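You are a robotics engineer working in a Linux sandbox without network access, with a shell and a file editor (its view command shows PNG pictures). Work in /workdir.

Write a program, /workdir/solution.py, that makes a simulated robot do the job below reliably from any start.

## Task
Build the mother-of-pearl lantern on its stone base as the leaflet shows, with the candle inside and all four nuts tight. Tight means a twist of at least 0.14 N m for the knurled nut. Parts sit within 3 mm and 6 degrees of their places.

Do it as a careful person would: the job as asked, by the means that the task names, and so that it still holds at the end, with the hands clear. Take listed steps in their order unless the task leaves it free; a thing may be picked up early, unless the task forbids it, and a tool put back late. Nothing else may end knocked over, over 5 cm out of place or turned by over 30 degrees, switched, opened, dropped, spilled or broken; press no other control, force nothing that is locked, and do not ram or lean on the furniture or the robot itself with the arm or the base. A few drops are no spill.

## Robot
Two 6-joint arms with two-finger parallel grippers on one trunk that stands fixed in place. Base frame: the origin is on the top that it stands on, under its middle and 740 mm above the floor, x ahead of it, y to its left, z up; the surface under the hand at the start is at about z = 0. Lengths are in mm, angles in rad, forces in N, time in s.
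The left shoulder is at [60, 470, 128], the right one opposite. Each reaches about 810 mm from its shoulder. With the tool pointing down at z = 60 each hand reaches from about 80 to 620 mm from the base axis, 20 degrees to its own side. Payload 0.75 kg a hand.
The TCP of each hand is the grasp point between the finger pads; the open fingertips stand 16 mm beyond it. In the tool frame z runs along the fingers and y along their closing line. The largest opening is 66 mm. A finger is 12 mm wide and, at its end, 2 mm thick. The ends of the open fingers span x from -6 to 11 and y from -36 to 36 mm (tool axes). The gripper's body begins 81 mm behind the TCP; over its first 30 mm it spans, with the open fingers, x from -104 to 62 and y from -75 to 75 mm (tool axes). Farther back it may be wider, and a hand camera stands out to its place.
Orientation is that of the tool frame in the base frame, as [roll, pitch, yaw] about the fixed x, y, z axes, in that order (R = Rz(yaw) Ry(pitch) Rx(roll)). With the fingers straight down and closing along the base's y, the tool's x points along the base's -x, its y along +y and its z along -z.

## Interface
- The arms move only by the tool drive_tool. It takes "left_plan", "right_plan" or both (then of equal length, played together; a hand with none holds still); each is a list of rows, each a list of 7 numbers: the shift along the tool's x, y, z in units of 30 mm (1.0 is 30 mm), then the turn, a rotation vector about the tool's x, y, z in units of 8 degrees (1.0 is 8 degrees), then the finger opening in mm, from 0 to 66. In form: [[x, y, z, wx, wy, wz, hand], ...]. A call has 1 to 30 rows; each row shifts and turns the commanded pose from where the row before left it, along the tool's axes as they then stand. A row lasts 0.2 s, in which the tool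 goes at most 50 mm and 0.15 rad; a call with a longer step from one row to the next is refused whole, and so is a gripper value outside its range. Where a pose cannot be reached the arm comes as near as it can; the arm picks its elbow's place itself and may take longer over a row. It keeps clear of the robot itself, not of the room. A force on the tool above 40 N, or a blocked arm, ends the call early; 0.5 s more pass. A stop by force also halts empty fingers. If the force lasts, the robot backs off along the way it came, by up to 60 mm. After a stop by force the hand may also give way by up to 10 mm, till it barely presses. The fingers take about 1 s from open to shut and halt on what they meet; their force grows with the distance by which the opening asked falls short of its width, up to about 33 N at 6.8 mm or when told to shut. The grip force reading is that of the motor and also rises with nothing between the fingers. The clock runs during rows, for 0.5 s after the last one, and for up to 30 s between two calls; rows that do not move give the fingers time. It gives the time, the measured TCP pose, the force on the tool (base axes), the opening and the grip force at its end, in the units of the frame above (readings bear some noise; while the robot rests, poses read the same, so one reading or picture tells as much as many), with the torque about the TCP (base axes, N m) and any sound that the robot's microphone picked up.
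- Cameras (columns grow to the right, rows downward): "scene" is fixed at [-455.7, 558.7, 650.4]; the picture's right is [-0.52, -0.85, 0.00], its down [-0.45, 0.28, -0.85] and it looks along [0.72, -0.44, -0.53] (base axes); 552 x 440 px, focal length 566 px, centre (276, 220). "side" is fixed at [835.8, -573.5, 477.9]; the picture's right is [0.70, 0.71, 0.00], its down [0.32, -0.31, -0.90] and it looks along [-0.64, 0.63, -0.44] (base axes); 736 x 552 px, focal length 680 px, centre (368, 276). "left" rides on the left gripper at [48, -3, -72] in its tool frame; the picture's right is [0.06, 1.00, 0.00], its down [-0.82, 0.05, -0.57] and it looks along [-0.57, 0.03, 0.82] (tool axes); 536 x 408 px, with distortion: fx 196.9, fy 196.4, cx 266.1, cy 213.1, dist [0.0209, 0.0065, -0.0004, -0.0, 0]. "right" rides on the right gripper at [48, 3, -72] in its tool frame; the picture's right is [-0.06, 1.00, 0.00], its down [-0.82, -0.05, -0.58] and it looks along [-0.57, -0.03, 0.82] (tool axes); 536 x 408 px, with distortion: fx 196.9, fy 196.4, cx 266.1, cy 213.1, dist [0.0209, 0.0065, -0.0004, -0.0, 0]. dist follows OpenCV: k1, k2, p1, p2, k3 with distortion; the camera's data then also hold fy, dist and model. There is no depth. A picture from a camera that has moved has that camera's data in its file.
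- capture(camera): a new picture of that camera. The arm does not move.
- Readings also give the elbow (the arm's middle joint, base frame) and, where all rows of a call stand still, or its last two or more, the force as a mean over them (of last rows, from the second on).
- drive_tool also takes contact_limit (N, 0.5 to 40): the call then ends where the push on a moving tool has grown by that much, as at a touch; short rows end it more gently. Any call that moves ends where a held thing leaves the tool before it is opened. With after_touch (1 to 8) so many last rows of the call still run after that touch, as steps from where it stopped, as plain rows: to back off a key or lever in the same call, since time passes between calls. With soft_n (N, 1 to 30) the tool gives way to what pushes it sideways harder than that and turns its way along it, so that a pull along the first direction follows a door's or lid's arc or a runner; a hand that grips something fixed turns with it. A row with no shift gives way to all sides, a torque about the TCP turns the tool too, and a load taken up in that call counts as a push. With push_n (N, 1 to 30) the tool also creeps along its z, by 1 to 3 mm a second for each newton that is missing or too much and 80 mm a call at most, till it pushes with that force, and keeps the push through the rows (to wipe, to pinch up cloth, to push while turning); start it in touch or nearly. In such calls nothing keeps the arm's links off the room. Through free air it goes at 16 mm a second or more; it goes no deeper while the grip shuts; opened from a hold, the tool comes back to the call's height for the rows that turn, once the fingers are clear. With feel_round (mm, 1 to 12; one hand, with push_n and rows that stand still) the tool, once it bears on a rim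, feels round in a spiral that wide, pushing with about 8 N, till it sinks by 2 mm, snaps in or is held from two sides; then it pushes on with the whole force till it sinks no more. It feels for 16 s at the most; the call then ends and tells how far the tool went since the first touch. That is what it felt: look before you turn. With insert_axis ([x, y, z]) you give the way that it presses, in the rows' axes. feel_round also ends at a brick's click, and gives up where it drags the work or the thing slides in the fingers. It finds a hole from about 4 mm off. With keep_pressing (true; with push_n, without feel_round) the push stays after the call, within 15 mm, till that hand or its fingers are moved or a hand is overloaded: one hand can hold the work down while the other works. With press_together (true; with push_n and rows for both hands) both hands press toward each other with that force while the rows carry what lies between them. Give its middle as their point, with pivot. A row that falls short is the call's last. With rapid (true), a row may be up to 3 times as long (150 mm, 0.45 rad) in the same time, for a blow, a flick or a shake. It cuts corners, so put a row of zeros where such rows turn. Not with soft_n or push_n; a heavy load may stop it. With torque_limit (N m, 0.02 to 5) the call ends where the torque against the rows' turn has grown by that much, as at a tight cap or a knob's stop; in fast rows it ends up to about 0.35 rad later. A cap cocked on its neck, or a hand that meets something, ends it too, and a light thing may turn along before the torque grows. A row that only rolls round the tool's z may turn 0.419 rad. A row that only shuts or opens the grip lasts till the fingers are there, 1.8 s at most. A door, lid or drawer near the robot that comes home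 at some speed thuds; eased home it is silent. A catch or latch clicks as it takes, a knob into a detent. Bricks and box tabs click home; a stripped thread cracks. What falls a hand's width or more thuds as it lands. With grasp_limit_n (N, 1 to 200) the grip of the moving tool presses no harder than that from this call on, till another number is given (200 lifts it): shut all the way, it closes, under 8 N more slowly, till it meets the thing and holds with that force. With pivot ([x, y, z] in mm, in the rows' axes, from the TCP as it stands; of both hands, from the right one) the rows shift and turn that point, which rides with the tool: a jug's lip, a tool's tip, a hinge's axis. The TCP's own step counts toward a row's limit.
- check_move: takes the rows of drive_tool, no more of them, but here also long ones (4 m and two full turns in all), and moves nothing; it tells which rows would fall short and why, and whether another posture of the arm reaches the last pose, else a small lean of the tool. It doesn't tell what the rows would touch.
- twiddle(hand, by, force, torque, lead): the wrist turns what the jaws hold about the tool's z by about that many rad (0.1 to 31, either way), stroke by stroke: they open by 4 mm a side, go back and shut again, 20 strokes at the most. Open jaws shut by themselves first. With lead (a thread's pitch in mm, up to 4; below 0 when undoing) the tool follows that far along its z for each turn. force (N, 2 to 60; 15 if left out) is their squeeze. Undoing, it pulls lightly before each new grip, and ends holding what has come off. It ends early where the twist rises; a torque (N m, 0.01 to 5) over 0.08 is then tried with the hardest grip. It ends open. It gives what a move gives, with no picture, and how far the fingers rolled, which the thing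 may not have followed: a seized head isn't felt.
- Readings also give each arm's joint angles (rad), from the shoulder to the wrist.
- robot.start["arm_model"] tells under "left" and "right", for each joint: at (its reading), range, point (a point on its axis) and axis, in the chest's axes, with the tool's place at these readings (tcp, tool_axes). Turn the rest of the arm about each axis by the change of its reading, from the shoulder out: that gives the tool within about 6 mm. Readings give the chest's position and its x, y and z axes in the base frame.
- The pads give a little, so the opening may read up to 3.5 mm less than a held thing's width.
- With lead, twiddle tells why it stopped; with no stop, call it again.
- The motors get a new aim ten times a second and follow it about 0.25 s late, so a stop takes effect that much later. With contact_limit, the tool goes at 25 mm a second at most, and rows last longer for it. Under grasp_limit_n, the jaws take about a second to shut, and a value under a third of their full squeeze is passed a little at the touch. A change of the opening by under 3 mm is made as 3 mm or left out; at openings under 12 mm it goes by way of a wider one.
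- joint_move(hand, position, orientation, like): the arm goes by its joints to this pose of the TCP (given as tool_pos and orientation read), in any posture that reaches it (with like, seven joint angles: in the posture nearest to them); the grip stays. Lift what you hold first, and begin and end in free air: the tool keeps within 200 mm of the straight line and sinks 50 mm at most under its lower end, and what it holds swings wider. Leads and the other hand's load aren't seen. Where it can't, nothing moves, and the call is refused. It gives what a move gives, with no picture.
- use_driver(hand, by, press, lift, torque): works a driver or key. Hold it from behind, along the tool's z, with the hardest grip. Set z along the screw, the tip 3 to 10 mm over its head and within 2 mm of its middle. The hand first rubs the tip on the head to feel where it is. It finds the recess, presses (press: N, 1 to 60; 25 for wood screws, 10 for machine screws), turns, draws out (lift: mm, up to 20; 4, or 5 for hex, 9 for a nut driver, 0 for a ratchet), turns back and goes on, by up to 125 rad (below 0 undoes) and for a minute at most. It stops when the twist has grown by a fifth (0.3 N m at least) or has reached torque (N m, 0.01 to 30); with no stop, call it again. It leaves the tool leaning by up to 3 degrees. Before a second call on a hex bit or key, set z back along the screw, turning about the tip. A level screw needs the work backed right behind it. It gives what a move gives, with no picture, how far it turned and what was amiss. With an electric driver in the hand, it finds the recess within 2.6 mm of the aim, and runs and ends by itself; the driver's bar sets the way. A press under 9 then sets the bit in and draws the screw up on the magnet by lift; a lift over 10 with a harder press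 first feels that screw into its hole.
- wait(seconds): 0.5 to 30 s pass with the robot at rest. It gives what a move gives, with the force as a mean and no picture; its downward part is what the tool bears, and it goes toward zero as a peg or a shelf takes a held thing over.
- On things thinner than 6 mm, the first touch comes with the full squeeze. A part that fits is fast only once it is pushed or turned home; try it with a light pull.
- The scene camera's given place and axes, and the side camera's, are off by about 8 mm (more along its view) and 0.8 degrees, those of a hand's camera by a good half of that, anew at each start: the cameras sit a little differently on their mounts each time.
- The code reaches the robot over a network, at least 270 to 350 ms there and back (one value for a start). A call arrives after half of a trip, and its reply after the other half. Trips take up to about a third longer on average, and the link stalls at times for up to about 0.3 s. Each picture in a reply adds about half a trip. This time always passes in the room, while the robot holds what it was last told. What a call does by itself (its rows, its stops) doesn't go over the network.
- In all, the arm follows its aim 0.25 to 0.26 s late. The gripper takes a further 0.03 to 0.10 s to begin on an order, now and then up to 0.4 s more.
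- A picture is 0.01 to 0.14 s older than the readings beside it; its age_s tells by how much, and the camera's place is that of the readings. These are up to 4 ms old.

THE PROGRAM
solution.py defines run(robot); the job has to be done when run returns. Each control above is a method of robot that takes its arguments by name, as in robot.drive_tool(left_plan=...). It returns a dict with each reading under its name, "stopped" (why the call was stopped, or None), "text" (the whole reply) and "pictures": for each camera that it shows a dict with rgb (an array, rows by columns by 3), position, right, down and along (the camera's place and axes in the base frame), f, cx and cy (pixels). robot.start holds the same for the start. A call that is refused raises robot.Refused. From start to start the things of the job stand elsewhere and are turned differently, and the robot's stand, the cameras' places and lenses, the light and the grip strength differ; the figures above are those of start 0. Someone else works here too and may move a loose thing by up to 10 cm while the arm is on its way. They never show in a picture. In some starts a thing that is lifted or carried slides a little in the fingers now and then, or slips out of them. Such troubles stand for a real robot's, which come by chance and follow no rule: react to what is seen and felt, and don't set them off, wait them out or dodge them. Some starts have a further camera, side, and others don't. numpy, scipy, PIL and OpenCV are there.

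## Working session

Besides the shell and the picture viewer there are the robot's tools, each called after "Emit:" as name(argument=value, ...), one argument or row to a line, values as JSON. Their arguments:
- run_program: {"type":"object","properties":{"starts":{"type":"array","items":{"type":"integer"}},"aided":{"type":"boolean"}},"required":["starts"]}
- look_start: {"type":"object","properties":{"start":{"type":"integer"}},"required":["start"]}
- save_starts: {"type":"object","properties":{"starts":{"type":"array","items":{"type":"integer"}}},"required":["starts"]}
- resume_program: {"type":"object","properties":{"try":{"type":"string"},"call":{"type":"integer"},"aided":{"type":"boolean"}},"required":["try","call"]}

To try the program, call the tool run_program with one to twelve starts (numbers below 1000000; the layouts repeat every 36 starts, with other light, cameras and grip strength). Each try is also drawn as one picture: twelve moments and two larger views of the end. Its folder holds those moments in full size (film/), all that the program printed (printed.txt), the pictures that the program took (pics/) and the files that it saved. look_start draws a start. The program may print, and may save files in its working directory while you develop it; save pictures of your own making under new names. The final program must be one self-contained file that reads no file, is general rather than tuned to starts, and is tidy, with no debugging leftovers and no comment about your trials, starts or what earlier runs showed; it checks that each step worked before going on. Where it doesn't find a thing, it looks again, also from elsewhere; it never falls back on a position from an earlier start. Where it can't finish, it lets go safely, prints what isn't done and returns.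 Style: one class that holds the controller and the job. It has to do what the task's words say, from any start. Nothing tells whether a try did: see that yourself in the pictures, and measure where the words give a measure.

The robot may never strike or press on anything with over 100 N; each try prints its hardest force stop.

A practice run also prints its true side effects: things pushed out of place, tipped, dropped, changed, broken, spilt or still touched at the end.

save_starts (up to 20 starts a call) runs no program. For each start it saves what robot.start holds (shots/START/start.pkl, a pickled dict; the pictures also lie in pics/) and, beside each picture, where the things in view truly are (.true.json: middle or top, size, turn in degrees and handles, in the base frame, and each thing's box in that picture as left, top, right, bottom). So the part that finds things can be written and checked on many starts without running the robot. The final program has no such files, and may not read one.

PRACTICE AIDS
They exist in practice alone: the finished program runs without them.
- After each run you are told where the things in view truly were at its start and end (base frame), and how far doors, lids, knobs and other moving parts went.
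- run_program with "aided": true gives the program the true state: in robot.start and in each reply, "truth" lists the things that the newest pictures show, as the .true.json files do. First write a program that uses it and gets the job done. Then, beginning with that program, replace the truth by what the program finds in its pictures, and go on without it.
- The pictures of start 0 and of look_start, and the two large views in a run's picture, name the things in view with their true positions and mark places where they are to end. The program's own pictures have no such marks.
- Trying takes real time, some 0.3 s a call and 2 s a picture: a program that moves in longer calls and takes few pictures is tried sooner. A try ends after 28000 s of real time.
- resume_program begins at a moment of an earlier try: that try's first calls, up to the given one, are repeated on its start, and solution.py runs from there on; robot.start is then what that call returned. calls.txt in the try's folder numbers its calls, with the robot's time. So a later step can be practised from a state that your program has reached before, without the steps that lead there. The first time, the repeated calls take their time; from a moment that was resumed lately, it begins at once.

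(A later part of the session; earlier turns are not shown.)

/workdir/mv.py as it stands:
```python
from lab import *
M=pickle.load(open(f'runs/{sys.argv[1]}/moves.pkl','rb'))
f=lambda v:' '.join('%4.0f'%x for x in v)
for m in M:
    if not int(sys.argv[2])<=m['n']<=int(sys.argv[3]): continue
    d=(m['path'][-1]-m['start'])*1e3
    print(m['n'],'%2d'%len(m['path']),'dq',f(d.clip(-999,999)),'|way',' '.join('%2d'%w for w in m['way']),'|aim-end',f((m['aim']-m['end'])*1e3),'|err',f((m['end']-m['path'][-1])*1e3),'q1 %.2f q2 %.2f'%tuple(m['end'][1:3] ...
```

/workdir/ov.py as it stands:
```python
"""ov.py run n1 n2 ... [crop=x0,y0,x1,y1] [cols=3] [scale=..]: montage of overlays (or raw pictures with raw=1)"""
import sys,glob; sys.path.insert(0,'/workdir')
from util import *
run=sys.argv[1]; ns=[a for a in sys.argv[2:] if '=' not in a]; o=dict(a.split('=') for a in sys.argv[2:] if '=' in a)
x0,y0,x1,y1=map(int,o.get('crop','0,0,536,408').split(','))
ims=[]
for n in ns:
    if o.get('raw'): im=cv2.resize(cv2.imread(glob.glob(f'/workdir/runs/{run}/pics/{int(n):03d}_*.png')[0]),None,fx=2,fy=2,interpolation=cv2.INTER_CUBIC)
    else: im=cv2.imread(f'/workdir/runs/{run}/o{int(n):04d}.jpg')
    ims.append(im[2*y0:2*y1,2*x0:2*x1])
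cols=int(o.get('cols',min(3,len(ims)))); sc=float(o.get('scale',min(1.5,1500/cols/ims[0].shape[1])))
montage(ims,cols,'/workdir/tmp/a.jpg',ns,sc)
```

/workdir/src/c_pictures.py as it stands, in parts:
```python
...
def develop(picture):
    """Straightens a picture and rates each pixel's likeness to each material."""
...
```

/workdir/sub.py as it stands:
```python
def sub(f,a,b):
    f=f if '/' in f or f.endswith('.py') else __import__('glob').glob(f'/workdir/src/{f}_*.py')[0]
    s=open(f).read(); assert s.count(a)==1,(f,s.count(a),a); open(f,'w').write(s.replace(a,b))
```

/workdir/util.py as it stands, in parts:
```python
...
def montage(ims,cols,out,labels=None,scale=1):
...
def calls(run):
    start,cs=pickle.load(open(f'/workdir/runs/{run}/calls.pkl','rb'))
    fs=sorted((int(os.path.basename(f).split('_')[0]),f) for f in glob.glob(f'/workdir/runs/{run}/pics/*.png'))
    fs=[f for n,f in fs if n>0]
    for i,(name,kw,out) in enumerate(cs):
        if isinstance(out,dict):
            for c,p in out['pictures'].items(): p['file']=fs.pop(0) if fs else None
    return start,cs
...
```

Emit:
run_program(
  starts=[0,7,1,2],
)

```text
start 0: the program ran to its end; ended at 890 s after 455 calls; force stops 0; side effects: none; picture: runs/013_start0/film.png
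truly, at the start (base frame, mm): candle cup middle [158.0, 177.0, 10.0], turned -43.0 degrees; pillar candle middle [370.0, 475.0, 20.0], turned -20.0 degrees; corner post middle [293.0, 359.0, 64.0], turned -91.0 degrees; corner post middle [292.0, 305.0, 64.0], turned -91.0 degrees; corner post middle [290.0, 251.0, 64.0], turned -91.0 degrees; corner post middle [289.0, 197.0, 64.0], turned -91.0 degrees; carved panel middle [380.0, 304.0, 25.0], turned 0.0 degrees; carved panel middle [380.0, 258.0, 25.0], turned 0.0 degrees; carved panel middle [380.0, 212.0, 25.0], turned 0.0 degrees; carved panel middle [380.0, 166.0, 25.0], turned 0.0 degrees; shell pane middle [379.0, -128.0, 34.0], turned -4.0 degrees; shell pane middle [376.0, -174.0, 34.0], turned -4.0 degrees; shell pane middle [373.0, -220.0, 34.0], turned -4.0 degrees; shell pane middle [370.0, -266.0, 34.0], turned -4.0 degrees; top frame middle [232.0, -315.0, 19.0], turned -79.0 degrees; copper cowl middle [118.0, 323.0, 26.0], turned 162.0 degrees
truly, at the end (base frame, mm): candle cup middle [331.0, 0.0, 40.0], turned -58.0 degrees; pillar candle middle [332.0, 0.0, 54.0], turned -114.0 degrees; corner post middle [286.0, 45.0, 83.0], turned -180.0 degrees; corner post middle [374.0, 45.0, 83.0], turned -179.0 degrees; corner post middle [374.0, -44.0, 83.0], turned -179.0 degrees; corner post middle [286.0, -44.0, 83.0], turned -92.0 degrees; carved panel middle [286.0, 1.0, 56.0], turned -90.0 degrees; carved panel middle [330.0, 45.0, 56.0], turned 0.0 degrees; carved panel middle [374.0, 0.0, 56.0], turned -90.0 degrees; carved panel middle [330.0, -44.0, 56.0], turned -180.0 degrees; shell pane middle [379.0, -129.0, 34.0], turned -4.0 degrees; shell pane middle [67.0, 109.0, 2.0], turned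 89.0 degrees; shell pane middle [330.0, -44.0, 105.0], turned 0.0 degrees; shell pane middle [311.0, 4.0, 78.0], turned 47.0 degrees; top frame middle [232.0, -315.0, 19.0], turned -79.0 degrees; copper cowl middle [118.0, 323.0, 26.0], turned 162.0 degrees
h 1.00 [0.06, 0.11, 0.07]
 422 discover pane 3 [-20. 165.   0.] worth 1.00 [0.08, 0.03, 0.04]
 422 discover pane 3 [  -5. -234.    0.] worth 1.00 [0.06]
 422 discover pane 3 [  -5. -188.    0.] worth 1.00 [0.05, 0.06]
 455 discover pane 3 [  -5. -126.    0.] worth 1.00 [0.04, 0.61, 0.04, 0.03, 0.05]
 455 discover pane 3 [  11. -157.    0.] worth 1.00 [0.03, 0.03, 0.06, 0.06, 0.07]
 455 discover pane 3 [ 11. -96.   0.] worth 1.00 [0.11, 0.22, 0.02, 0.06]
 455 discover pane 3 [  26. -188.    0.] worth 1.00 [0.03, 0.05, 0.04, 0.03, 0.07]
 455 TROUBLE the pane is not to be seen
~~~~~~~^^^^^^^^^^^
  File "solution.py", line 1163, in take
    self.confirm(self.look(arm), part)
    ~~~~~~~~~~~~^^^^^^^^^^^^^^^^^^^^^^
  File "solution.py", line 1151, in confirm
    self.find_again(moved, [view])
    ~~~~~~~~~~~~~~~^^^^^^^^^^^^^^^
  File "solution.py", line 923, in find_again
    raise RuntimeError(f"the {body.kind} is not to be seen")
RuntimeError: the pane is not to be seen

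calls 455 cpu 55

start 7: the program ran to its end; ended at 745 s after 346 calls; force stops 0; side effects: lantern panel2 is still touched; picture: runs/013_start7/film.png
truly, at the start (base frame, mm): candle cup middle [184.0, 255.0, 10.0], turned -113.0 degrees; pillar candle middle [139.0, 342.0, 20.0], turned 43.0 degrees; corner post middle [174.0, 164.0, 64.0], turned -111.0 degrees; corner post middle [155.0, 114.0, 64.0], turned -111.0 degrees; corner post middle [136.0, 63.0, 64.0], turned -111.0 degrees; corner post middle [117.0, 13.0, 64.0], turned -111.0 degrees; carved panel middle [306.0, 243.0, 25.0], turned 5.0 degrees; carved panel middle [310.0, 198.0, 25.0], turned 5.0 degrees; carved panel middle [314.0, 152.0, 25.0], turned 5.0 degrees; carved panel middle [318.0, 106.0, 25.0], turned 5.0 degrees; shell pane middle [354.0, -229.0, 34.0], turned 1.0 degrees; shell pane middle [355.0, -275.0, 34.0], turned 1.0 degrees; shell pane middle [356.0, -321.0, 34.0], turned 1.0 degrees; shell pane middle [357.0, -367.0, 34.0], turned 1.0 degrees; top frame middle [355.0, -550.0, 19.0], turned -69.0 degrees; copper cowl middle [514.0, 214.0, 26.0], turned -155.0 degrees
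truly, at the end (base frame, mm): candle cup middle [330.0, -100.0, 40.0], turned -113.0 degrees; pillar candle middle [330.0, -101.0, 54.0], turned 28.0 degrees; corner post middle [374.0, -144.0, 83.0], turned -93.0 degrees; corner post middle [286.0, -144.0, 83.0], turned -91.0 degrees; corner post middle [286.0, -56.0, 83.0], turned -89.0 degrees; corner post middle [374.0, -56.0, 83.0], turned -179.0 degrees; carved panel middle [286.0, -100.0, 56.0], turned -90.0 degrees; carved panel middle [330.0, -144.0, 56.0], turned -180.0 degrees; carved panel middle [377.0, -99.0, 142.0], turned -89.0 degrees; carved panel middle [318.0, 109.0, 25.0], turned 5.0 degrees; shell pane middle [354.0, -229.0, 34.0], turned 1.0 degrees; shell pane middle [355.0, -275.0, 34.0], turned 1.0 degrees; shell pane middle [356.0, -321.0, 34.0], turned 1.0 degrees; shell pane middle [357.0, -367.0, 34.0], turned 1.0 degrees; top frame middle [355.0, -550.0, 19.0], turned -69.0 degrees; copper cowl middle [514.0, 214.0, 26.0], turned -155.0 degrees
 0.8 0.2) share 0.63
 332 LEAVE panel 2 right tilt -5 [ 375. -101.   36.] seat 3 q [ 0.89  0.56  1.25 -0.04  1.4  -0.62] cost 3.4 drop 2
 336   to 103.2: (0.5 1.7 103.7 | 0.1 1.3 0.0) share 0.35
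 338   to 103.2: (0.9 1.7 103.9 | 0.2 0.5 -0.0) share 0.34
 340   to 103.2: (0.4 1.8 103.5 | -0.1 0.4 -0.0) share 0.34
 342   to 93.2: (1.1 0.5 99.4 | -0.3 -0.2 -0.0) share 0.36
 344   wiggle 93.2: (-1.0 -0.8 95.0 | -0.2 0.2 0.2) share 0.36
 346 TROUBLE the right arm was stopped: stopped in row 15 (right hand): the held thing left the tool; the commanded pose is now the measured one
 for share in shares], learn=learn)
    ~~~~~~~~~~~^^^^^^^^^^^^^^^^^^^^^^^^^^^^^^^^^^^^^^^^^^^^^^^^^^^^^^^^^^^^^^^^^^^^^^^^^^^^^^^^^^^^^^^^^^^
  File "solution.py", line 975, in follow
    raise RuntimeError(f"the {arm.side} arm was stopped: {stopped}")
RuntimeError: the right arm was stopped: stopped in row 15 (right hand): the held thing left the tool; the commanded pose is now the measured one

calls 346 cpu 48

start 1: the program ran to its end; ended at 915 s after 480 calls; force stops 0; side effects: lantern pane2 is still touched; picture: runs/013_start1/film.png
truly, at the start (base frame, mm): candle cup middle [185.0, 268.0, 10.0], turned -63.0 degrees; pillar candle middle [153.0, 101.0, 20.0], turned -179.0 degrees; corner post middle [282.0, 200.0, 64.0], turned -95.0 degrees; corner post middle [277.0, 147.0, 64.0], turned -95.0 degrees; corner post middle [273.0, 93.0, 64.0], turned -95.0 degrees; corner post middle [268.0, 39.0, 64.0], turned -95.0 degrees; carved panel middle [392.0, 196.0, 25.0], turned 3.0 degrees; carved panel middle [394.0, 150.0, 25.0], turned 3.0 degrees; carved panel middle [397.0, 104.0, 25.0], turned 3.0 degrees; carved panel middle [399.0, 58.0, 25.0], turned 3.0 degrees; shell pane middle [381.0, -228.0, 34.0], turned 7.0 degrees; shell pane middle [386.0, -274.0, 34.0], turned 7.0 degrees; shell pane middle [392.0, -320.0, 34.0], turned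 7.0 degrees; shell pane middle [397.0, -365.0, 34.0], turned 7.0 degrees; top frame middle [419.0, -531.0, 19.0], turned -96.0 degrees; copper cowl middle [444.0, 361.0, 26.0], turned -27.0 degrees
truly, at the end (base frame, mm): candle cup middle [330.0, -99.0, 40.0], turned -168.0 degrees; pillar candle middle [330.0, -100.0, 54.0], turned -104.0 degrees; corner post middle [374.0, -55.0, 83.0], turned -92.0 degrees; corner post middle [373.0, -144.0, 83.0], turned -91.0 degrees; corner post middle [284.0, -142.0, 83.0], turned -91.0 degrees; corner post middle [286.0, -54.0, 83.0], turned -89.0 degrees; carved panel middle [329.0, -143.0, 56.0], turned 179.0 degrees; carved panel middle [286.0, -98.0, 56.0], turned -91.0 degrees; carved panel middle [331.0, -54.0, 56.0], turned 179.0 degrees; carved panel middle [374.0, -99.0, 56.0], turned 89.0 degrees; shell pane middle [381.0, -228.0, 34.0], turned 7.0 degrees; shell pane middle [386.0, -273.0, 34.0], turned 7.0 degrees; shell pane middle [370.0, -83.0, 163.0], turned 90.0 degrees; shell pane middle [214.0, -83.0, 13.0], turned 179.0 degrees; top frame middle [419.0, -531.0, 19.0], turned -96.0 degrees; copper cowl middle [444.0, 361.0, 26.0], turned -27.0 degrees
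0 0.2) share 0.34
 464   to 53.2: (2.2 2.2 60.9 | -0.4 -0.5 0.7) share 0.37
 466   wiggle 53.2: (-0.9 1.9 61.2 | -0.5 0.5 0.9) share 0.35
 468   to 65.2: (-1.0 1.8 65.3 | -0.5 1.3 1.0) share 0.36
 470   to 63.2: (3.2 3.1 62.9 | 0.5 -0.3 0.1) share 0.33
 472   to 63.2: (3.1 3.2 62.2 | 0.5 0.0 0.3) share 0.33
 474   to 63.2: (1.1 3.3 61.7 | 0.6 -0.4 0.6) share 0.33
 476   to 53.2: (-0.8 2.0 59.6 | -0.3 0.6 1.2) share 0.38
 478   wiggle 53.2: (-2.1 2.2 59.6 | -0.4 1.0 0.9) share 0.35
 480   to 65.2: (-2.1 2.3 63.9 | -0.3 1.2 0.7) share 0.36
 480 TROUBLE the pane does not go in
, line 1288, in run
    builder.build()
    ~~~~~~~~~~~~~^^
  File "solution.py", line 1277, in build
    self.advance(loose)
    ~~~~~~~~~~~~^^^^^^^
  File "solution.py", line 1262, in advance
    return self.leave(move.leave)
           ~~~~~~~~~~^^^^^^^^^^^^
  File "solution.py", line 1229, in leave
    raise RuntimeError(f"the {part.kind} does not go in")
RuntimeError: the pane does not go in

calls 480 cpu 57

start 2: the program ran to its end; ended at 763 s after 380 calls; force stops 0; side effects: lantern pane2 is still touched; picture: runs/013_start2/film.png
truly, at the start (base frame, mm): candle cup middle [133.0, 236.0, 10.0], turned -132.0 degrees; pillar candle middle [393.0, 59.0, 20.0], turned -98.0 degrees; corner post middle [227.0, 242.0, 64.0], turned -89.0 degrees; corner post middle [228.0, 188.0, 64.0], turned -89.0 degrees; corner post middle [230.0, 134.0, 64.0], turned -89.0 degrees; corner post middle [231.0, 80.0, 64.0], turned -89.0 degrees; carved panel middle [323.0, 268.0, 25.0], turned 14.0 degrees; carved panel middle [334.0, 224.0, 25.0], turned 14.0 degrees; carved panel middle [345.0, 179.0, 25.0], turned 14.0 degrees; carved panel middle [356.0, 134.0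, 25.0], turned 14.0 degrees; shell pane middle [296.0, -218.0, 34.0], turned 12.0 degrees; shell pane middle [306.0, -263.0, 34.0], turned 12.0 degrees; shell pane middle [315.0, -308.0, 34.0], turned 12.0 degrees; shell pane middle [324.0, -353.0, 34.0], turned 12.0 degrees; top frame middle [303.0, -510.0, 19.0], turned -66.0 degrees; copper cowl middle [370.0, 389.0, 26.0], turned -59.0 degrees
truly, at the end (base frame, mm): candle cup middle [280.0, -49.0, 40.0], turned -132.0 degrees; pillar candle middle [281.0, -48.0, 54.0], turned -143.0 degrees; corner post middle [325.0, -93.0, 83.0], turned -90.0 degrees; corner post middle [325.0, -5.0, 83.0], turned -87.0 degrees; corner post middle [237.0, -94.0, 83.0], turned -91.0 degrees; corner post middle [237.0, -5.0, 83.0], turned -89.0 degrees; carved panel middle [280.0, -6.0, 56.0], turned -180.0 degrees; carved panel middle [237.0, -49.0, 56.0], turned 91.0 degrees; carved panel middle [325.0, -50.0, 56.0], turned -89.0 degrees; carved panel middle [281.0, -93.0, 56.0], turned -179.0 degrees; shell pane middle [296.0, -218.0, 34.0], turned 12.0 degrees; shell pane middle [306.0, -263.0, 34.0], turned 12.0 degrees; shell pane middle [329.0, -49.0, 156.0], turned 91.0 degrees; shell pane middle [237.0, -49.0, 105.0], turned 91.0 degrees; top frame middle [303.0, -510.0, 19.0], turned -66.0 degrees; copper cowl middle [370.0, 389.0, 26.0], turned -59.0 degrees
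.1 -3.2 60.1 | -0.4 -1.7 -0.7) share 0.31
 365   wiggle 53.2: (-4.5 -3.7 59.5 | -0.5 -2.6 -0.6) share 0.33
 367   to 65.2: (-3.4 -3.3 61.5 | 0.4 -2.8 -1.1) share 0.35
 369   to 63.2: (-3.4 -3.3 64.4 | -0.3 -0.2 -1.1) share 0.33
 371   to 63.2: (-2.8 -3.3 64.9 | -0.2 -0.3 -0.9) share 0.38
 373   to 63.2: (-2.9 -3.4 65.2 | -0.1 0.3 -0.6) share 0.37
 375   to 53.2: (-2.9 -3.2 64.8 | -0.7 -0.8 -0.6) share 0.37
 377   wiggle 53.2: (-3.5 -3.8 63.4 | -0.9 -1.0 0.0) share 0.34
 379   to 65.2: (-2.4 -3.9 64.4 | -0.6 -1.4 -0.2) share 0.37
 380 TROUBLE the pane has slid in the fingers
n
    builder.build()
    ~~~~~~~~~~~~~^^
  File "solution.py", line 1277, in build
    self.advance(loose)
    ~~~~~~~~~~~~^^^^^^^
  File "solution.py", line 1262, in advance
    return self.leave(move.leave)
           ~~~~~~~~~~^^^^^^^^^^^^
  File "solution.py", line 1217, in leave
    raise RuntimeError(f"the {part.kind} has slid in the fingers")
RuntimeError: the pane has slid in the fingers

calls 380 cpu 49
```

```bash
cd /workdir; for s in 0 1; do echo == $s; grep -v "discover" runs/013_start$s/printed.txt | cut -c1-130 | awk '/TAKE pane /{p=1} p' | head -62; done
```

```text
== 0
 288 TAKE pane 1 right tilt 12 [ 373. -267.    5.] seat None q [ 0.64  0.12  2.03 -0.17  0.86  0.9 ] cost 0.1 drop 0
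 292 take miss [-0.7  0.6 -0.9] [0.1 0.2 0.2] share 0.42
 293 gripped 2.9 of 4.0 33.0
 295 held (1.2 -0.5 2.2 | -1.0 2.0 0.1) share 0.40
 295 LEAVE pane 1 right tilt 14 [288.  -1.  76.] seat 1 q [ 1.07  0.45  1.28  0.14  1.21 -0.46] cost 0.0 drop 0
 299   to 63.2: (-0.5 0.8 64.4 | 0.0 0.0 0.2) share 0.33
 301   to 53.2: (0.2 0.4 55.9 | -0.0 -0.2 0.2) share 0.34
 303   to -2.0: (1.5 -4.5 30.9 | -1.7 -2.9 0.3) share 0.14
 305   wiggle -3.0: (2.4 -5.3 29.9 | -2.1 -3.3 0.3) share 0.14
 308 left (-0.0 -1.3 0.1 | 0.4 -0.0 -1.0) share 0.21
 308 TAKE pane 2 right tilt 12 [ 375. -221.    5.] seat None q [ 0.73  0.19  1.92 -0.17  0.89  0.98] cost 0.1 drop 0
 312 take miss [-0.4  0.9 -0.7] [-0.5  0.1 -0.1] share 0.42
 313 gripped 2.9 of 4.0 33.1
 315 held (1.5 -0.3 0.8 | -0.7 -0.3 0.0) share 0.50
 315 LEAVE pane 2 right tilt 12 [332. -45.  76.] seat 2 q [ 1.06  0.48  1.23 -0.16  1.36  1.17] cost 0.2 drop 0
 319   to 63.2: (-0.0 -0.7 60.0 | 0.0 0.4 -0.2) share 0.38
 321   to 53.2: (-1.2 -0.9 49.9 | 0.1 1.9 -0.2) share 0.37
 323   to -2.0: (-1.3 -0.4 -2.7 | 0.3 1.8 0.0) share 0.16
 326 left (0.0 -0.6 1.2 | 0.2 0.0 0.5) share 0.46
 326 TAKE pane 3 right tilt 24 [ 378. -176.    5.] seat None q [ 0.89  0.24  1.9  -0.45  0.82  1.33] cost 0.3 drop 0
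 330 take miss [-1.2  0.8 -1.1] [-0.2 -0.   0.1] share 0.45
 331 gripped 2.9 of 4.0 32.6
 333 held (4.5 0.7 -4.1 | 0.4 1.1 0.5) share 0.50
 333 LEAVE pane 3 right tilt 25 [376.  -1.  76.] seat 3 q [ 0.88  0.55  1.16  0.34  1.12 -0.73] cost 0.1 drop 0
 337   to 63.2: (-2.9 -0.6 66.6 | -0.1 0.3 -0.2) share 0.32
 339   to 63.2: (-1.3 -2.1 66.0 | -0.1 -1.9 0.1) share 0.35
 341   to 63.2: (-1.6 -1.5 68.2 | -0.9 0.3 -0.2) share 0.38
 343   to 53.2: (-0.2 -3.1 67.4 | -0.8 -2.1 0.2) share 0.37
 345   wiggle 53.2: (0.0 -3.2 65.8 | -1.3 -0.3 -0.7) share 0.35
 347   to 65.2: (-1.4 -2.5 67.1 | -1.0 0.1 -0.6) share 0.36
 348 TROUBLE the pane has slid in the fingers
 348 LEAVE pane 3 right tilt 24 [376.  -1.  76.] seat 3 q [ 0.88  0.58  1.13  0.33  1.14 -0.72] cost 0.1 drop 0
 352   to 63.2: (-1.7 -2.5 68.2 | 0.1 -0.3 0.1) share 0.34
 354   to 63.2: (-1.6 -2.4 67.8 | -0.1 -0.2 -0.3) share 0.36
 356   to 63.2: (-1.1 -3.1 67.0 | -0.4 -0.2 -0.2) share 0.36
 358   to 53.2: (1.6 -3.5 65.9 | -1.3 -1.9 -0.8) share 0.35
 360   wiggle 53.2: (0.9 -3.2 64.3 | -1.7 -1.7 -0.8) share 0.32
 362   to 65.2: (0.4 -2.8 65.4 | -1.2 -1.8 -0.8) share 0.33
 364   to 63.2: (-2.6 -0.8 66.7 | -0.1 0.3 -0.4) share 0.32
 366   to 63.2: (-0.6 -2.7 66.9 | -0.3 -1.5 -0.1) share 0.38
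 368   to 63.2: (-0.1 -1.7 68.6 | -0.8 -1.5 -0.2) share 0.35
 370   to 53.2: (-0.0 -3.1 66.9 | -0.7 -1.9 -0.2) share 0.36
 372   wiggle 53.2: (-0.6 -2.5 66.2 | -0.5 -2.8 0.2) share 0.35
 374   to 65.2: (0.2 -1.4 67.8 | -0.0 -3.0 0.2) share 0.30
 375 TROUBLE the pane has slid in the fingers
 375 LEAVE pane 3 right tilt 18 [376.  -1.  76.] seat 3 q [ 0.91  0.63  1.01  0.24  1.26 -0.64] cost 0.1 drop 0
 379   to 63.2: (-0.8 0.6 68.2 | -0.7 -0.5 0.1) share 0.33
 381   to 63.2: (-0.4 1.0 68.6 | -0.0 -0.6 0.2) share 0.30
 383   to 63.2: (-0.9 1.0 68.8 | 0.2 -0.3 0.2) share 0.29
 385   to 53.2: (0.2 -0.2 69.3 | -0.2 -2.6 0.6) share 0.33
 387   wiggle 53.2: (0.5 -1.3 68.5 | -0.8 -2.2 0.5) share 0.35
 389   to 65.2: (0.4 -1.5 68.7 | -0.5 -1.5 0.3) share 0.36
 391   to 63.2: (0.6 -1.0 69.6 | -0.5 -0.7 -0.1) share 0.33
 393   to 63.2: (0.7 -1.2 68.6 | -0.3 -2.5 -0.2) share 0.31
 395   to 63.2: (0.8 -0.8 70.1 | -0.4 -1.9 -0.3) share 0.31
 397   to 53.2: (1.1 -2.1 68.4 | -0.5 -4.5 0.1) share 0.35
 399   wiggle 53.2: (1.3 -1.2 68.7 | -0.4 -5.6 0.4) share 0.36
 401   to 65.2: (2.3 -1.1 69.3 | -0.1 -5.7 -0.0) share 0.36
 402 TROUBLE the pane has slid in the fingers
 402 LEAVE pane 3 right tilt 10 [100. 100.   0.] seat None q [ 1.48  0.78  0.99  0.05  1.21 -0.02] cost 0.0 drop 0
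 406   to 4.0: (2.8 2.6 11.3 | 0.3 -0.7 -0.0) share 0.35
 408   to -2.0: (4.7 2.0 11.3 | 0.3 -1.0 0.0) share 0.39
== 1
 390 TAKE pane 1 right tilt 12 [ 399. -365.    5.] seat None q [ 0.32  0.04  2.14 -0.06  0.77  0.2 ] cost 0.0 drop 0
 394 take miss [-0.9  0.2  1.2] [-0.3  0.2 -0.2] share 0.37
 395 gripped 3.1 of 4.0 23.6
 397 held (5.9 0.0 -8.6 | 1.0 10.5 -0.3) share 0.50
 397 LEAVE pane 1 right tilt 22 [ 286. -100.   76.] seat 1 q [ 0.92  0.14  1.8   0.32  0.93 -0.84] cost 0.1 drop 0
 401   to 63.2: (-1.0 -1.6 73.0 | -0.6 -1.7 0.2) share 0.36
 403   to 63.2: (-0.7 -1.5 74.2 | -0.6 -1.6 -0.2) share 0.37
 405   to 63.2: (0.2 -1.6 74.6 | -0.6 -1.3 -0.2) share 0.39
 407   to 53.2: (0.1 -1.8 58.5 | -0.2 -1.6 -0.4) share 0.40
 409   wiggle 53.2: (-0.6 -3.4 51.6 | 0.3 -0.7 -1.0) share 0.41
 411   to -2.0: (-2.0 -8.3 27.4 | -1.9 -0.7 -1.3) share 0.32
 413   wiggle -3.0: (-5.3 -7.4 25.9 | -1.7 1.1 -0.7) share 0.37
 416 left (0.0 -0.0 -0.6 | 0.0 -0.0 0.3) share 0.13
 416 TAKE pane 2 right tilt 12 [ 392. -319.    5.] seat None q [ 0.46  0.07  2.1  -0.09  0.78  0.36] cost 0.0 drop 0
 420 take miss [-0.9  0.3  2.3] [-0.4  0.1  0.2] share 0.37
 422 take miss [-0.5 -0.2  2.3] [0.1 0.  0.1] share 0.42
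 424 take miss [-0.1  0.3  2.1] [-0.2  0.1  0.3] share 0.45
 425 gripped 3.1 of 4.0 23.7
 427 held (3.2 -0.3 -8.3 | 0.8 4.0 0.5) share 0.52
 427 LEAVE pane 2 right tilt 16 [374. -99.  76.] seat 3 q [ 0.79  0.36  1.46  0.23  1.15 -0.9 ] cost 0.1 drop 0
 431   to 63.2: (0.5 3.0 63.2 | 0.7 -0.4 1.0) share 0.28
 433   to 63.2: (1.1 3.6 61.7 | 0.5 0.4 0.6) share 0.31
 435   to 63.2: (0.4 3.9 61.1 | 0.3 -0.0 0.3) share 0.31
 437   to 53.2: (-1.3 2.4 59.6 | -0.5 1.4 1.1) share 0.38
 439   wiggle 53.2: (-2.5 2.4 59.1 | -0.8 1.8 0.8) share 0.37
 441   to 65.2: (-3.8 2.2 63.5 | -0.8 3.4 0.9) share 0.33
 442 TROUBLE the pane has slid in the fingers
 442 LEAVE pane 2 right tilt 21 [374. -99.  76.] seat 3 q [ 0.77  0.34  1.51  0.32  1.07 -0.95] cost 0.1 drop 0
 446   to 63.2: (1.4 3.0 64.9 | 0.4 0.1 -0.0) share 0.35
 448   to 63.2: (1.8 2.9 64.3 | 0.5 -0.2 0.3) share 0.35
 450   to 63.2: (0.8 3.2 63.3 | 0.5 -0.0 0.2) share 0.35
 452   to 53.2: (-1.5 1.7 59.3 | -0.3 0.2 0.9) share 0.35
 454   wiggle 53.2: (-1.4 1.7 59.3 | -0.7 -0.4 0.8) share 0.37
 456   to 65.2: (-1.0 1.5 64.8 | -0.8 -0.7 0.6) share 0.33
 458   to 63.2: (1.2 2.4 64.4 | 0.7 -0.8 0.2) share 0.32
 460   to 63.2: (5.0 2.7 63.5 | 0.7 -1.2 0.3) share 0.32
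 462   to 63.2: (4.1 3.1 63.4 | 0.6 -1.0 0.2) share 0.34
 464   to 53.2: (2.2 2.2 60.9 | -0.4 -0.5 0.7) share 0.37
 466   wiggle 53.2: (-0.9 1.9 61.2 | -0.5 0.5 0.9) share 0.35
 468   to 65.2: (-1.0 1.8 65.3 | -0.5 1.3 1.0) share 0.36
 470   to 63.2: (3.2 3.1 62.9 | 0.5 -0.3 0.1) share 0.33
 472   to 63.2: (3.1 3.2 62.2 | 0.5 0.0 0.3) share 0.33
 474   to 63.2: (1.1 3.3 61.7 | 0.6 -0.4 0.6) share 0.33
 476   to 53.2: (-0.8 2.0 59.6 | -0.3 0.6 1.2) share 0.38
 478   wiggle 53.2: (-2.1 2.2 59.6 | -0.4 1.0 0.9) share 0.35
 480   to 65.2: (-2.1 2.3 63.9 | -0.3 1.2 0.7) share 0.36
 480 TROUBLE the pane does not go in
, line 1288, in run
    builder.build()
    ~~~~~~~~~~~~~^^
  File "solution.py", line 1277, in build
    self.advance(loose)
    ~~~~~~~~~~~~^^^^^^^
  File "solution.py", line 1262, in advance
    return self.leave(move.leave)
           ~~~~~~~~~~^^^^^^^^^^^^
  File "solution.py", line 1229, in leave
    raise RuntimeError(f"the {part.kind} does not go in")
RuntimeError: the pane does not go in

calls 480 cpu 57                                                                                                                  
```

```bash
cd /workdir && python ov.py 013_start1 394 397 399 401 407 411 424 427 431 437 cols=5 crop=200,30,340,280 scale=1.1
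```

```text
(no output)
```

View /workdir/tmp/a.jpg

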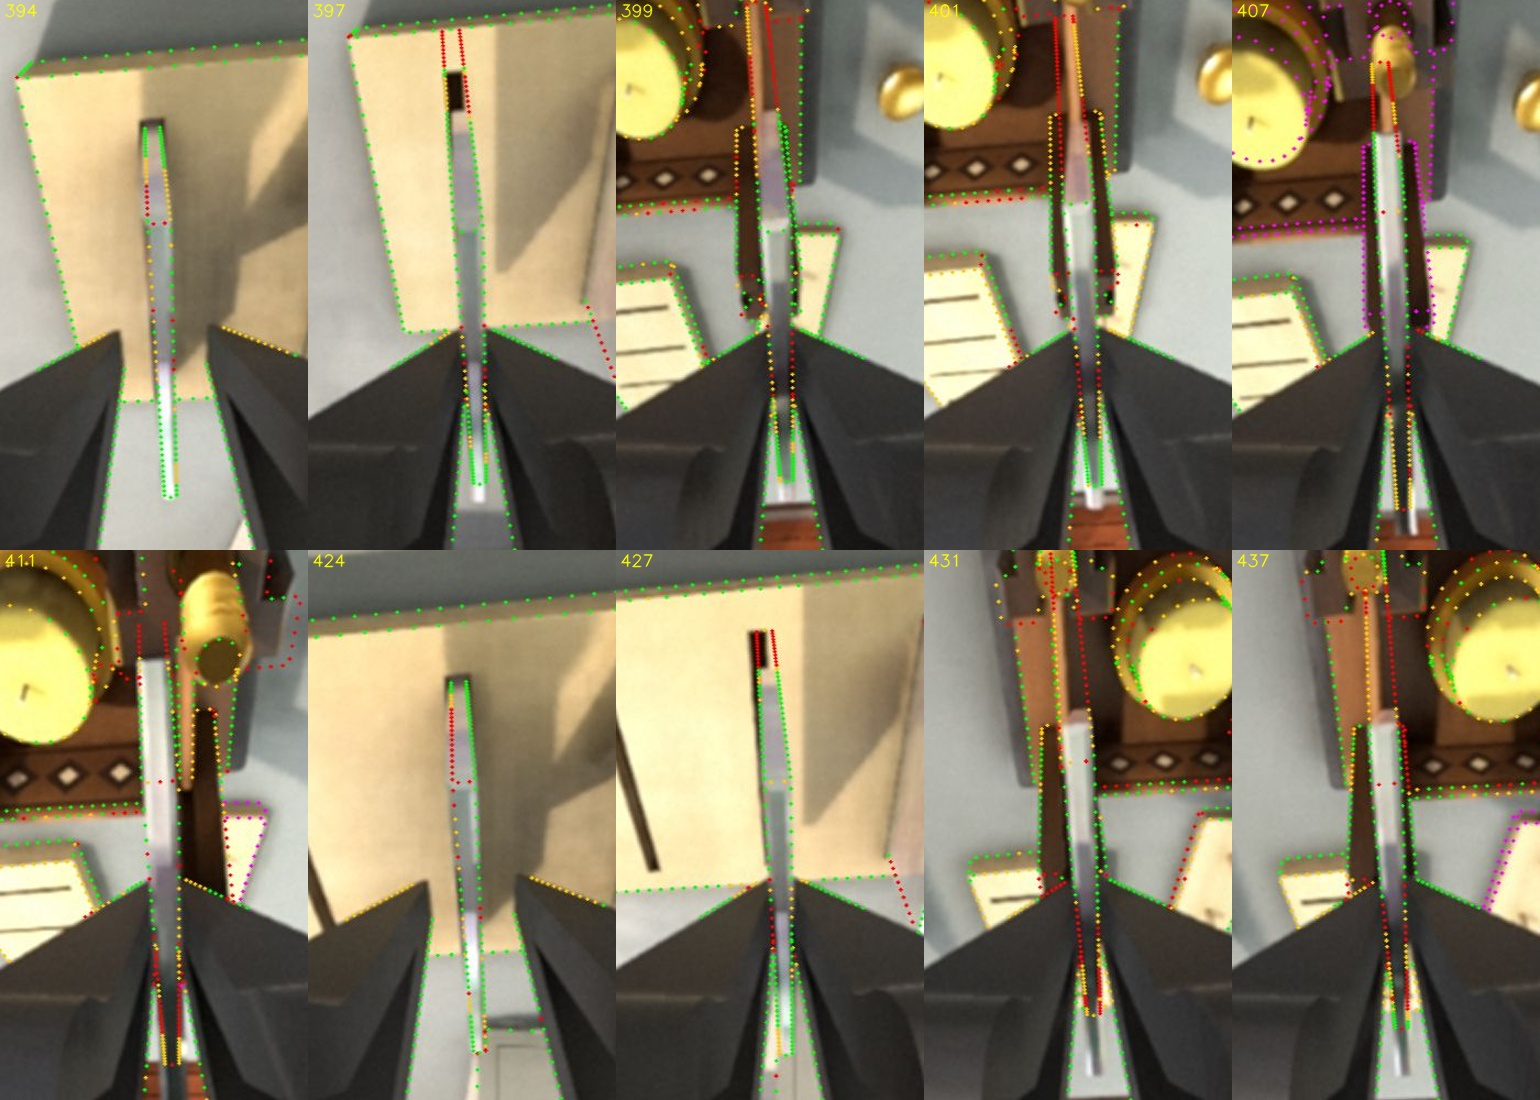

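```bash
cd /workdir && grep -v "discover" runs/013_start7/printed.txt | cut -c1-130 | awk '$1>=300 && $1<=346'; python ov.py 013_start7 332 334 340 342 344 cols=5 crop=190,0,350,300 scale=0.95; cp tmp/a.jpg tmp/b.jpg;  python ov.py 012_start0 237 240 242 245 247 cols=5 crop=190,30,350,270 scale=0.95; python -c "
import cv2,numpy as np
cv2.imwrite('tmp/a.jpg',np.vstack([cv2.imread('tmp/b.jpg'),cv2.imread('tmp/a.jpg')]))"
```

```text
 302 left (0.0 -0.2 -0.1 | 0.0 0.0 0.2) share 0.59
 302 TAKE panel 2 left tilt 0 [315. 153.   5.] seat None q [-0.87  0.3   1.79 -0.05  1.06 -0.99] cost 0.1 drop 0
 307 take miss [-0.3  0.7 -0.4] [-0.  -0.1 -0.2] share 0.62
 308 gripped 3.0 of 4.0 33.0
 310 held (-0.2 -0.0 -0.9 | -0.0 -0.0 -0.1) share 0.68
 310 LEAVE panel 2 left tilt -0 [180. -80.   0.] seat None q [-1.34  0.85  0.84 -0.04  1.45  0.21] cost 0.0 drop 0
 314   to 4.0: (0.4 1.2 5.2 | 0.1 0.1 0.0) share 0.65
 316   to -2.0: (0.7 1.0 -0.8 | 0.1 0.1 0.0) share 0.65
 319 left (0.1 1.3 0.0 | 0.0 0.0 -0.1) share 0.65
 319 TAKE panel 2 right tilt -6 [181. -80.   0.] seat None q [ 1.28  0.38  1.69 -0.01  1.18 -0.22] cost 0.0 drop 0
 325 take miss [-1.   1.5 -0.5] [-0.3  0.  -0.4] share 0.67
 327 take miss [0.1 1.8 0. ] [-0.3  0.  -0.1] share 0.71
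 329 take miss [-0.5  1.1 -1.7] [-0.  -0.4 -0.1] share 0.68
 330 gripped 3.0 of 4.0 33.8
 332 held (1.0 0.0 1.9 | -0.0 0.8 0.2) share 0.63
 332 LEAVE panel 2 right tilt -5 [ 375. -101.   36.] seat 3 q [ 0.89  0.56  1.25 -0.04  1.4  -0.62] cost 3.4 drop 2
 336   to 103.2: (0.5 1.7 103.7 | 0.1 1.3 0.0) share 0.35
 338   to 103.2: (0.9 1.7 103.9 | 0.2 0.5 -0.0) share 0.34
 340   to 103.2: (0.4 1.8 103.5 | -0.1 0.4 -0.0) share 0.34
 342   to 93.2: (1.1 0.5 99.4 | -0.3 -0.2 -0.0) share 0.36
 344   wiggle 93.2: (-1.0 -0.8 95.0 | -0.2 0.2 0.2) share 0.36
 346 TROUBLE the right arm was stopped: stopped in row 15 (right hand): the held thing left the tool; the commanded pose is now th
```

View /workdir/tmp/a.jpg

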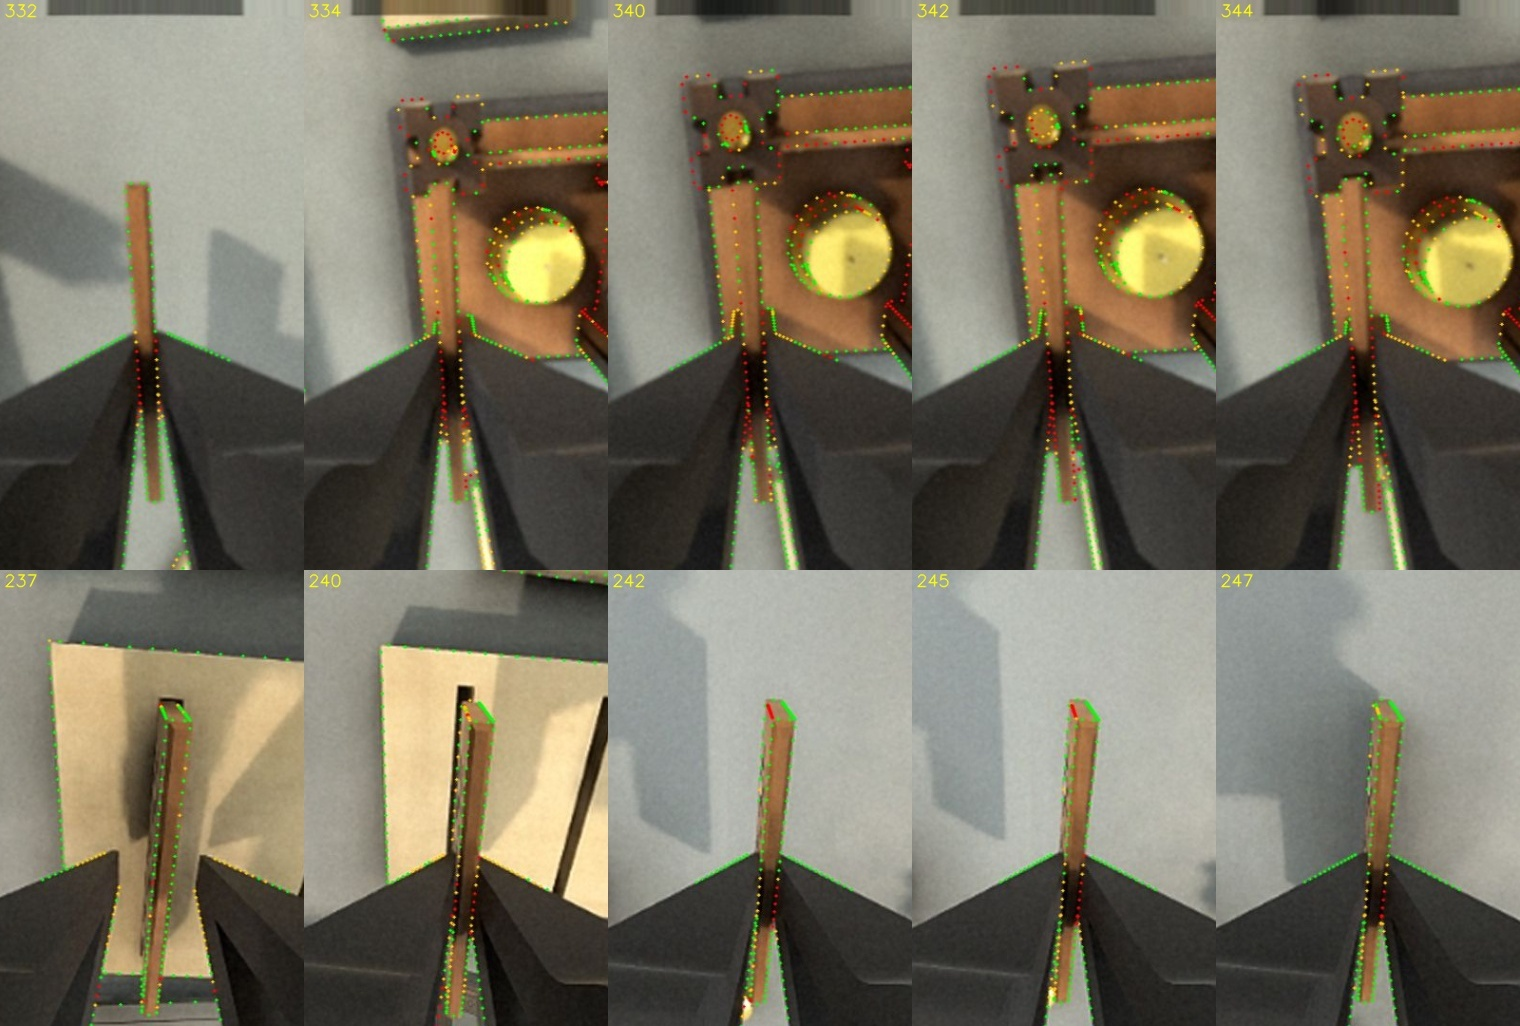

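```bash
cd /workdir && python mv.py 013_start7 322 346; sed -n '343,348p' runs/013_start7/calls.txt | cut -c1-250; python - <<'E'
from lab import *
st,cs=calls('013_start7')
for i in (340,342,344): print(cs[i][2]['text'][:900],'\n')
E
```

```text
322 22 dq  999  706 -150  -27 -543 -282 |way  1  1  1 -1 -1  1 |aim-end    3   -3   11   -3  -18    8 |err   -1   -1   -5    1    9   -8 q1 0.33 q2 1.63
324  8 dq    3   57   64   -6 -123    8 |way  1  1  1 -1 -1  1 |aim-end    2   -4    9   -7  -15    6 |err    0   -1   -1    4    4   -6 q1 0.38 q2 1.69
326  2 dq   -2   -2    5   -6   -4    7 |way -1 -1  1 -1 -1  1 |aim-end   -4  -41    7   -7  -12    2 |err    3   -2    1    5    0   -1 q1 0.38 q2 1.70
328  2 dq   -2    1   -1   -6   -1    1 |way -1 -1 -1 -1 -1  1 |aim-end   -1  -38   -8   -5   -8    2 |err    1   -4    4    3   -4   -1 q1 0.38 q2 1.70
331 12 dq    0  -56  -59    1  115   -4 |way -1 -1 -1  1  1 -1 |aim-end   -3  -40   -5    3   -0   -8 |err    2    0    1    2   -5    4 q1 0.32 q2 1.64
333 20 dq -395  216 -712  -30  479 -414 |way -1 -1  1  1 -1  1 |aim-end   -0  -44    5    1   -8    2 |err   -1   -3    2    4   -3   -2 q1 0.53 q2 0.93
335  3 dq   -5  -20   64   12  -58    3 |way -1 -1  1  1 -1  1 |aim-end   -5  -46   10    4  -13   -2 |err    4    1   -3   -1    3    3 q1 0.51 q2 0.99
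337  2 dq   -9  -17   28   12  -30   -7 |way -1 -1  1  1 -1 -1 |aim-end   -3  -47   10    3  -14   -8 |err    3    1   -3    1    4    3 q1 0.50 q2 1.02
339  2 dq   -5   -8   15    2  -16   -5 |way -1 -1  1  1 -1 -1 |aim-end   -7  -44    5    7  -11  -10 |err    5   -2    3   -4    0    4 q1 0.49 q2 1.04
341  7 dq   -5   -0   34    3  -36   -5 |way -1 -1  1  1 -1 -1 |aim-end   -2  -36   12    2  -13   -7 |err   -0   -9   -5    0    1    1 q1 0.48 q2 1.07
343 28 dq   -1    9    6   -3   -3   -2 |way -1  1 -1 -1  1 -1 |aim-end   -2   -5   -2    1   -6   -2 |err   -0   -2   -2   -4    2   -4 q1 0.48 q2 1.07
343 739.2 s drive_tool
344 739.6 s capture
345 744.1 s drive_tool
346 745.2 s joint_move
time_s: 732.0
left_tool_pos: [271.8, 501.3, 276.5]
left_orientation: [-3.098, -0.08, -2.95]
left_ft_force: [3.0, 1.3, 0.1]
left_torque: [0.03, 0.02, 0.02]
left_opening: 32.9
left_finger_force: 0.2
left_joint angles: [-0.188, -0.415, 0.0, 1.822, 0.045, 1.813, 0.014]
left_elbow: [-5.0, 458.1, 426.9]
right_tool_pos: [372.1, -96.6, 175.3]
right_orientation: [3.129, -0.017, -1.626]
right_ft_force: [13.1, 16.1, 8.4]
right_torque: [-0.24, 0.15, -0.05]
right_opening: 3.0
right_finger_force: 32.9
right_joint angles: [0.874, 0.478, 0.0, 1.066, -0.002, 1.618, -0.641]
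right_elbow: [182.1, -324.2, 367.0]
right joints allow a turn about the tool's z of: [3.665, -2.269]
chest position: [-0.0, -0.1, 128.1]
chest axes: [[1.0, 0.0, 0.0], [0.0, 1.0, 0.0], [0.0, 0.0, 1.0]] 

time_s: 739.2
left_tool_pos: [271.5, 501.4, 276.8]
left_orientation: [-3.098, -0.079, -2.95]
left_ft_force: [3.6, 0.5, 0.2]
left_torque: [0.02, 0.05, 0.01]
left_opening: 32.9
left_finger_force: 0.0
left_joint angles: [-0.188, -0.415, 0.0, 1.822, 0.045, 1.813, 0.014]
left_elbow: [-5.0, 458.1, 426.9]
right_tool_pos: [373.4, -98.1, 170.7]
right_orientation: [3.129, -0.03, -1.623]
right_ft_force: [-3.9, -5.7, 1.8]
right_torque: [0.04, -0.1, -0.05]
right_opening: 3.0
right_finger_force: 33.5
right_joint angles: [0.874, 0.485, 0.0, 1.07, -0.007, 1.618, -0.646]
right_elbow: [184.0, -321.9, 366.0]
right joints allow a turn about the tool's z of: [3.665, -2.269]
chest position: [-0.0, -0.1, 128.1]
chest axes: [[1.0, 0.0, 0.0], [0.0, 1.0, 0.0], [0.0, 0.0, 1.0]] 

time_s: 744.1
left_tool_pos: [271.5, 501.4, 276.9]
left_orientation: [-3.098, -0.079, -2.95]
left_ft_force: [1.8, 0.4, 2.7]
left_torque: [-0.04, 0.26, 0.0]
left_opening: 32.9
left_finger_force: 0.0
left_joint angles: [-0.188, -0.415, 0.0, 1.822, 0.045, 1.813, 0.014]
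left_elbow: [-5.9, 458.1, 427.0]
right_tool_pos: [376.0, -93.8, 98.5]
right_orientation: [-3.133, 0.014, -1.632]
right_ft_force: [4.2, 4.6, 4.6]
right_torque: [-0.04, 0.14, -0.02]
right_opening: 0.0
right_finger_force: 26.0
right_joint angles: [0.873, 0.496, 0.0, 1.293, 0.0, 1.337, -0.639]
right_elbow: [185.9, -321.0, 363.0]
right joints allow a turn about the tool's z of: [3.665, -2.269]
chest position: [-0.0, -0.1, 128.1]
chest axes: [[1.0, 0.0, 0.0001], [0.0, 1.0, 0.0], [-0.0001, 0.0, 1.0]]
stopped in row 15 (right hand): the held thing left the tool; the commanded pose is now the measured one 
```

```bash
cd /workdir && python ov.py 013_start7 342 crop=205,20,305,120 scale=3.5; cp tmp/a.jpg tmp/b.jpg; python ov.py 013_start7 342 crop=205,20,305,120 scale=3.5 raw=1; cp tmp/a.jpg tmp/c.jpg; python ov.py 013_start1 431 crop=215,0,315,100 scale=3.5; cp tmp/a.jpg tmp/d.jpg; python ov.py 013_start1 431 crop=215,0,315,100 scale=3.5 raw=1;  python -c "
import cv2,numpy as np
r=lambda n:(255*(cv2.imread('tmp/%s.jpg'%n)/255)**0.6).astype('uint8')
cv2.imwrite('tmp/a.jpg',cv2.resize(np.vstack([np.hstack([r('b'),r('c')]),np.hstack([r('d'),r('a')])]),None,fx=.8,fy=.8))"
```

```text
Traceback (most recent call last):
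  File "/workdir/ov.py", line 8, in <module>
    if o.get('raw'): im=cv2.resize(cv2.imread(glob.glob(f'/workdir/runs/{run}/pics/{int(n):03d}_*.png')[0]),None,fx=2,fy=2,interpolation=cv2.INTER_CUBIC)
                                              ~~~~~~~~~~~~~~~~~~~~~~~~~~~~~~~~~~~~~~~~~~~~~~~~~~~~~~~~~^^^
IndexError: list index out of range
```

```bash
cd /workdir && python - <<'E'
from sub import sub
sub('ov.py',"glob.glob(f'/workdir/runs/{run}/pics/{int(n):03d}_*.png')[0]","calls(run)[1][int(n)-1][2]['pictures'].popitem()[1]['file']")
E
cat > tmp/pair.py <<'E'
"""pair.py gamma size run:n:x0,y0,w ...: overlay next to undistorted raw"""
import sys; sys.path.insert(0,'/workdir')
from lab import *
g=float(sys.argv[1]); size=int(sys.argv[2]); ims=[]; lab=[]
for a in sys.argv[3:]:
    run,n,c=a.split(':'); x,y,w=map(int,c.split(','))
    p=dict(list(calls(run)[1][int(n)-1][2]['pictures'].values())[0]); p['rgb']=cv2.imread(p['file'])[:,:,::-1].copy()
    raw=cv2.resize(np.clip(develop(p).rgb[:,:,::-1],0,255).astype(np.uint8),None,fx=2,fy=2,interpolation=cv2.INTER_CUBIC)
    for im in (cv2.imread(f'runs/{run}/o{int(n):04d}.jpg'),raw):
        ims.append(cv2.resize((255*(im[2*y:2*(y+w),2*x:2*(x+w)]/255)**g).astype('uint8'),(size,size),interpolation=cv2.INTER_CUBIC)); lab.append(n)
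montage(ims,min(len(ims),1500//size//2*2),'tmp/a.jpg',lab)
E
python tmp/pair.py 0.6 560 013_start7:342:210,25,80 013_start1:411:225,0,110
```

```text
(no output)
```

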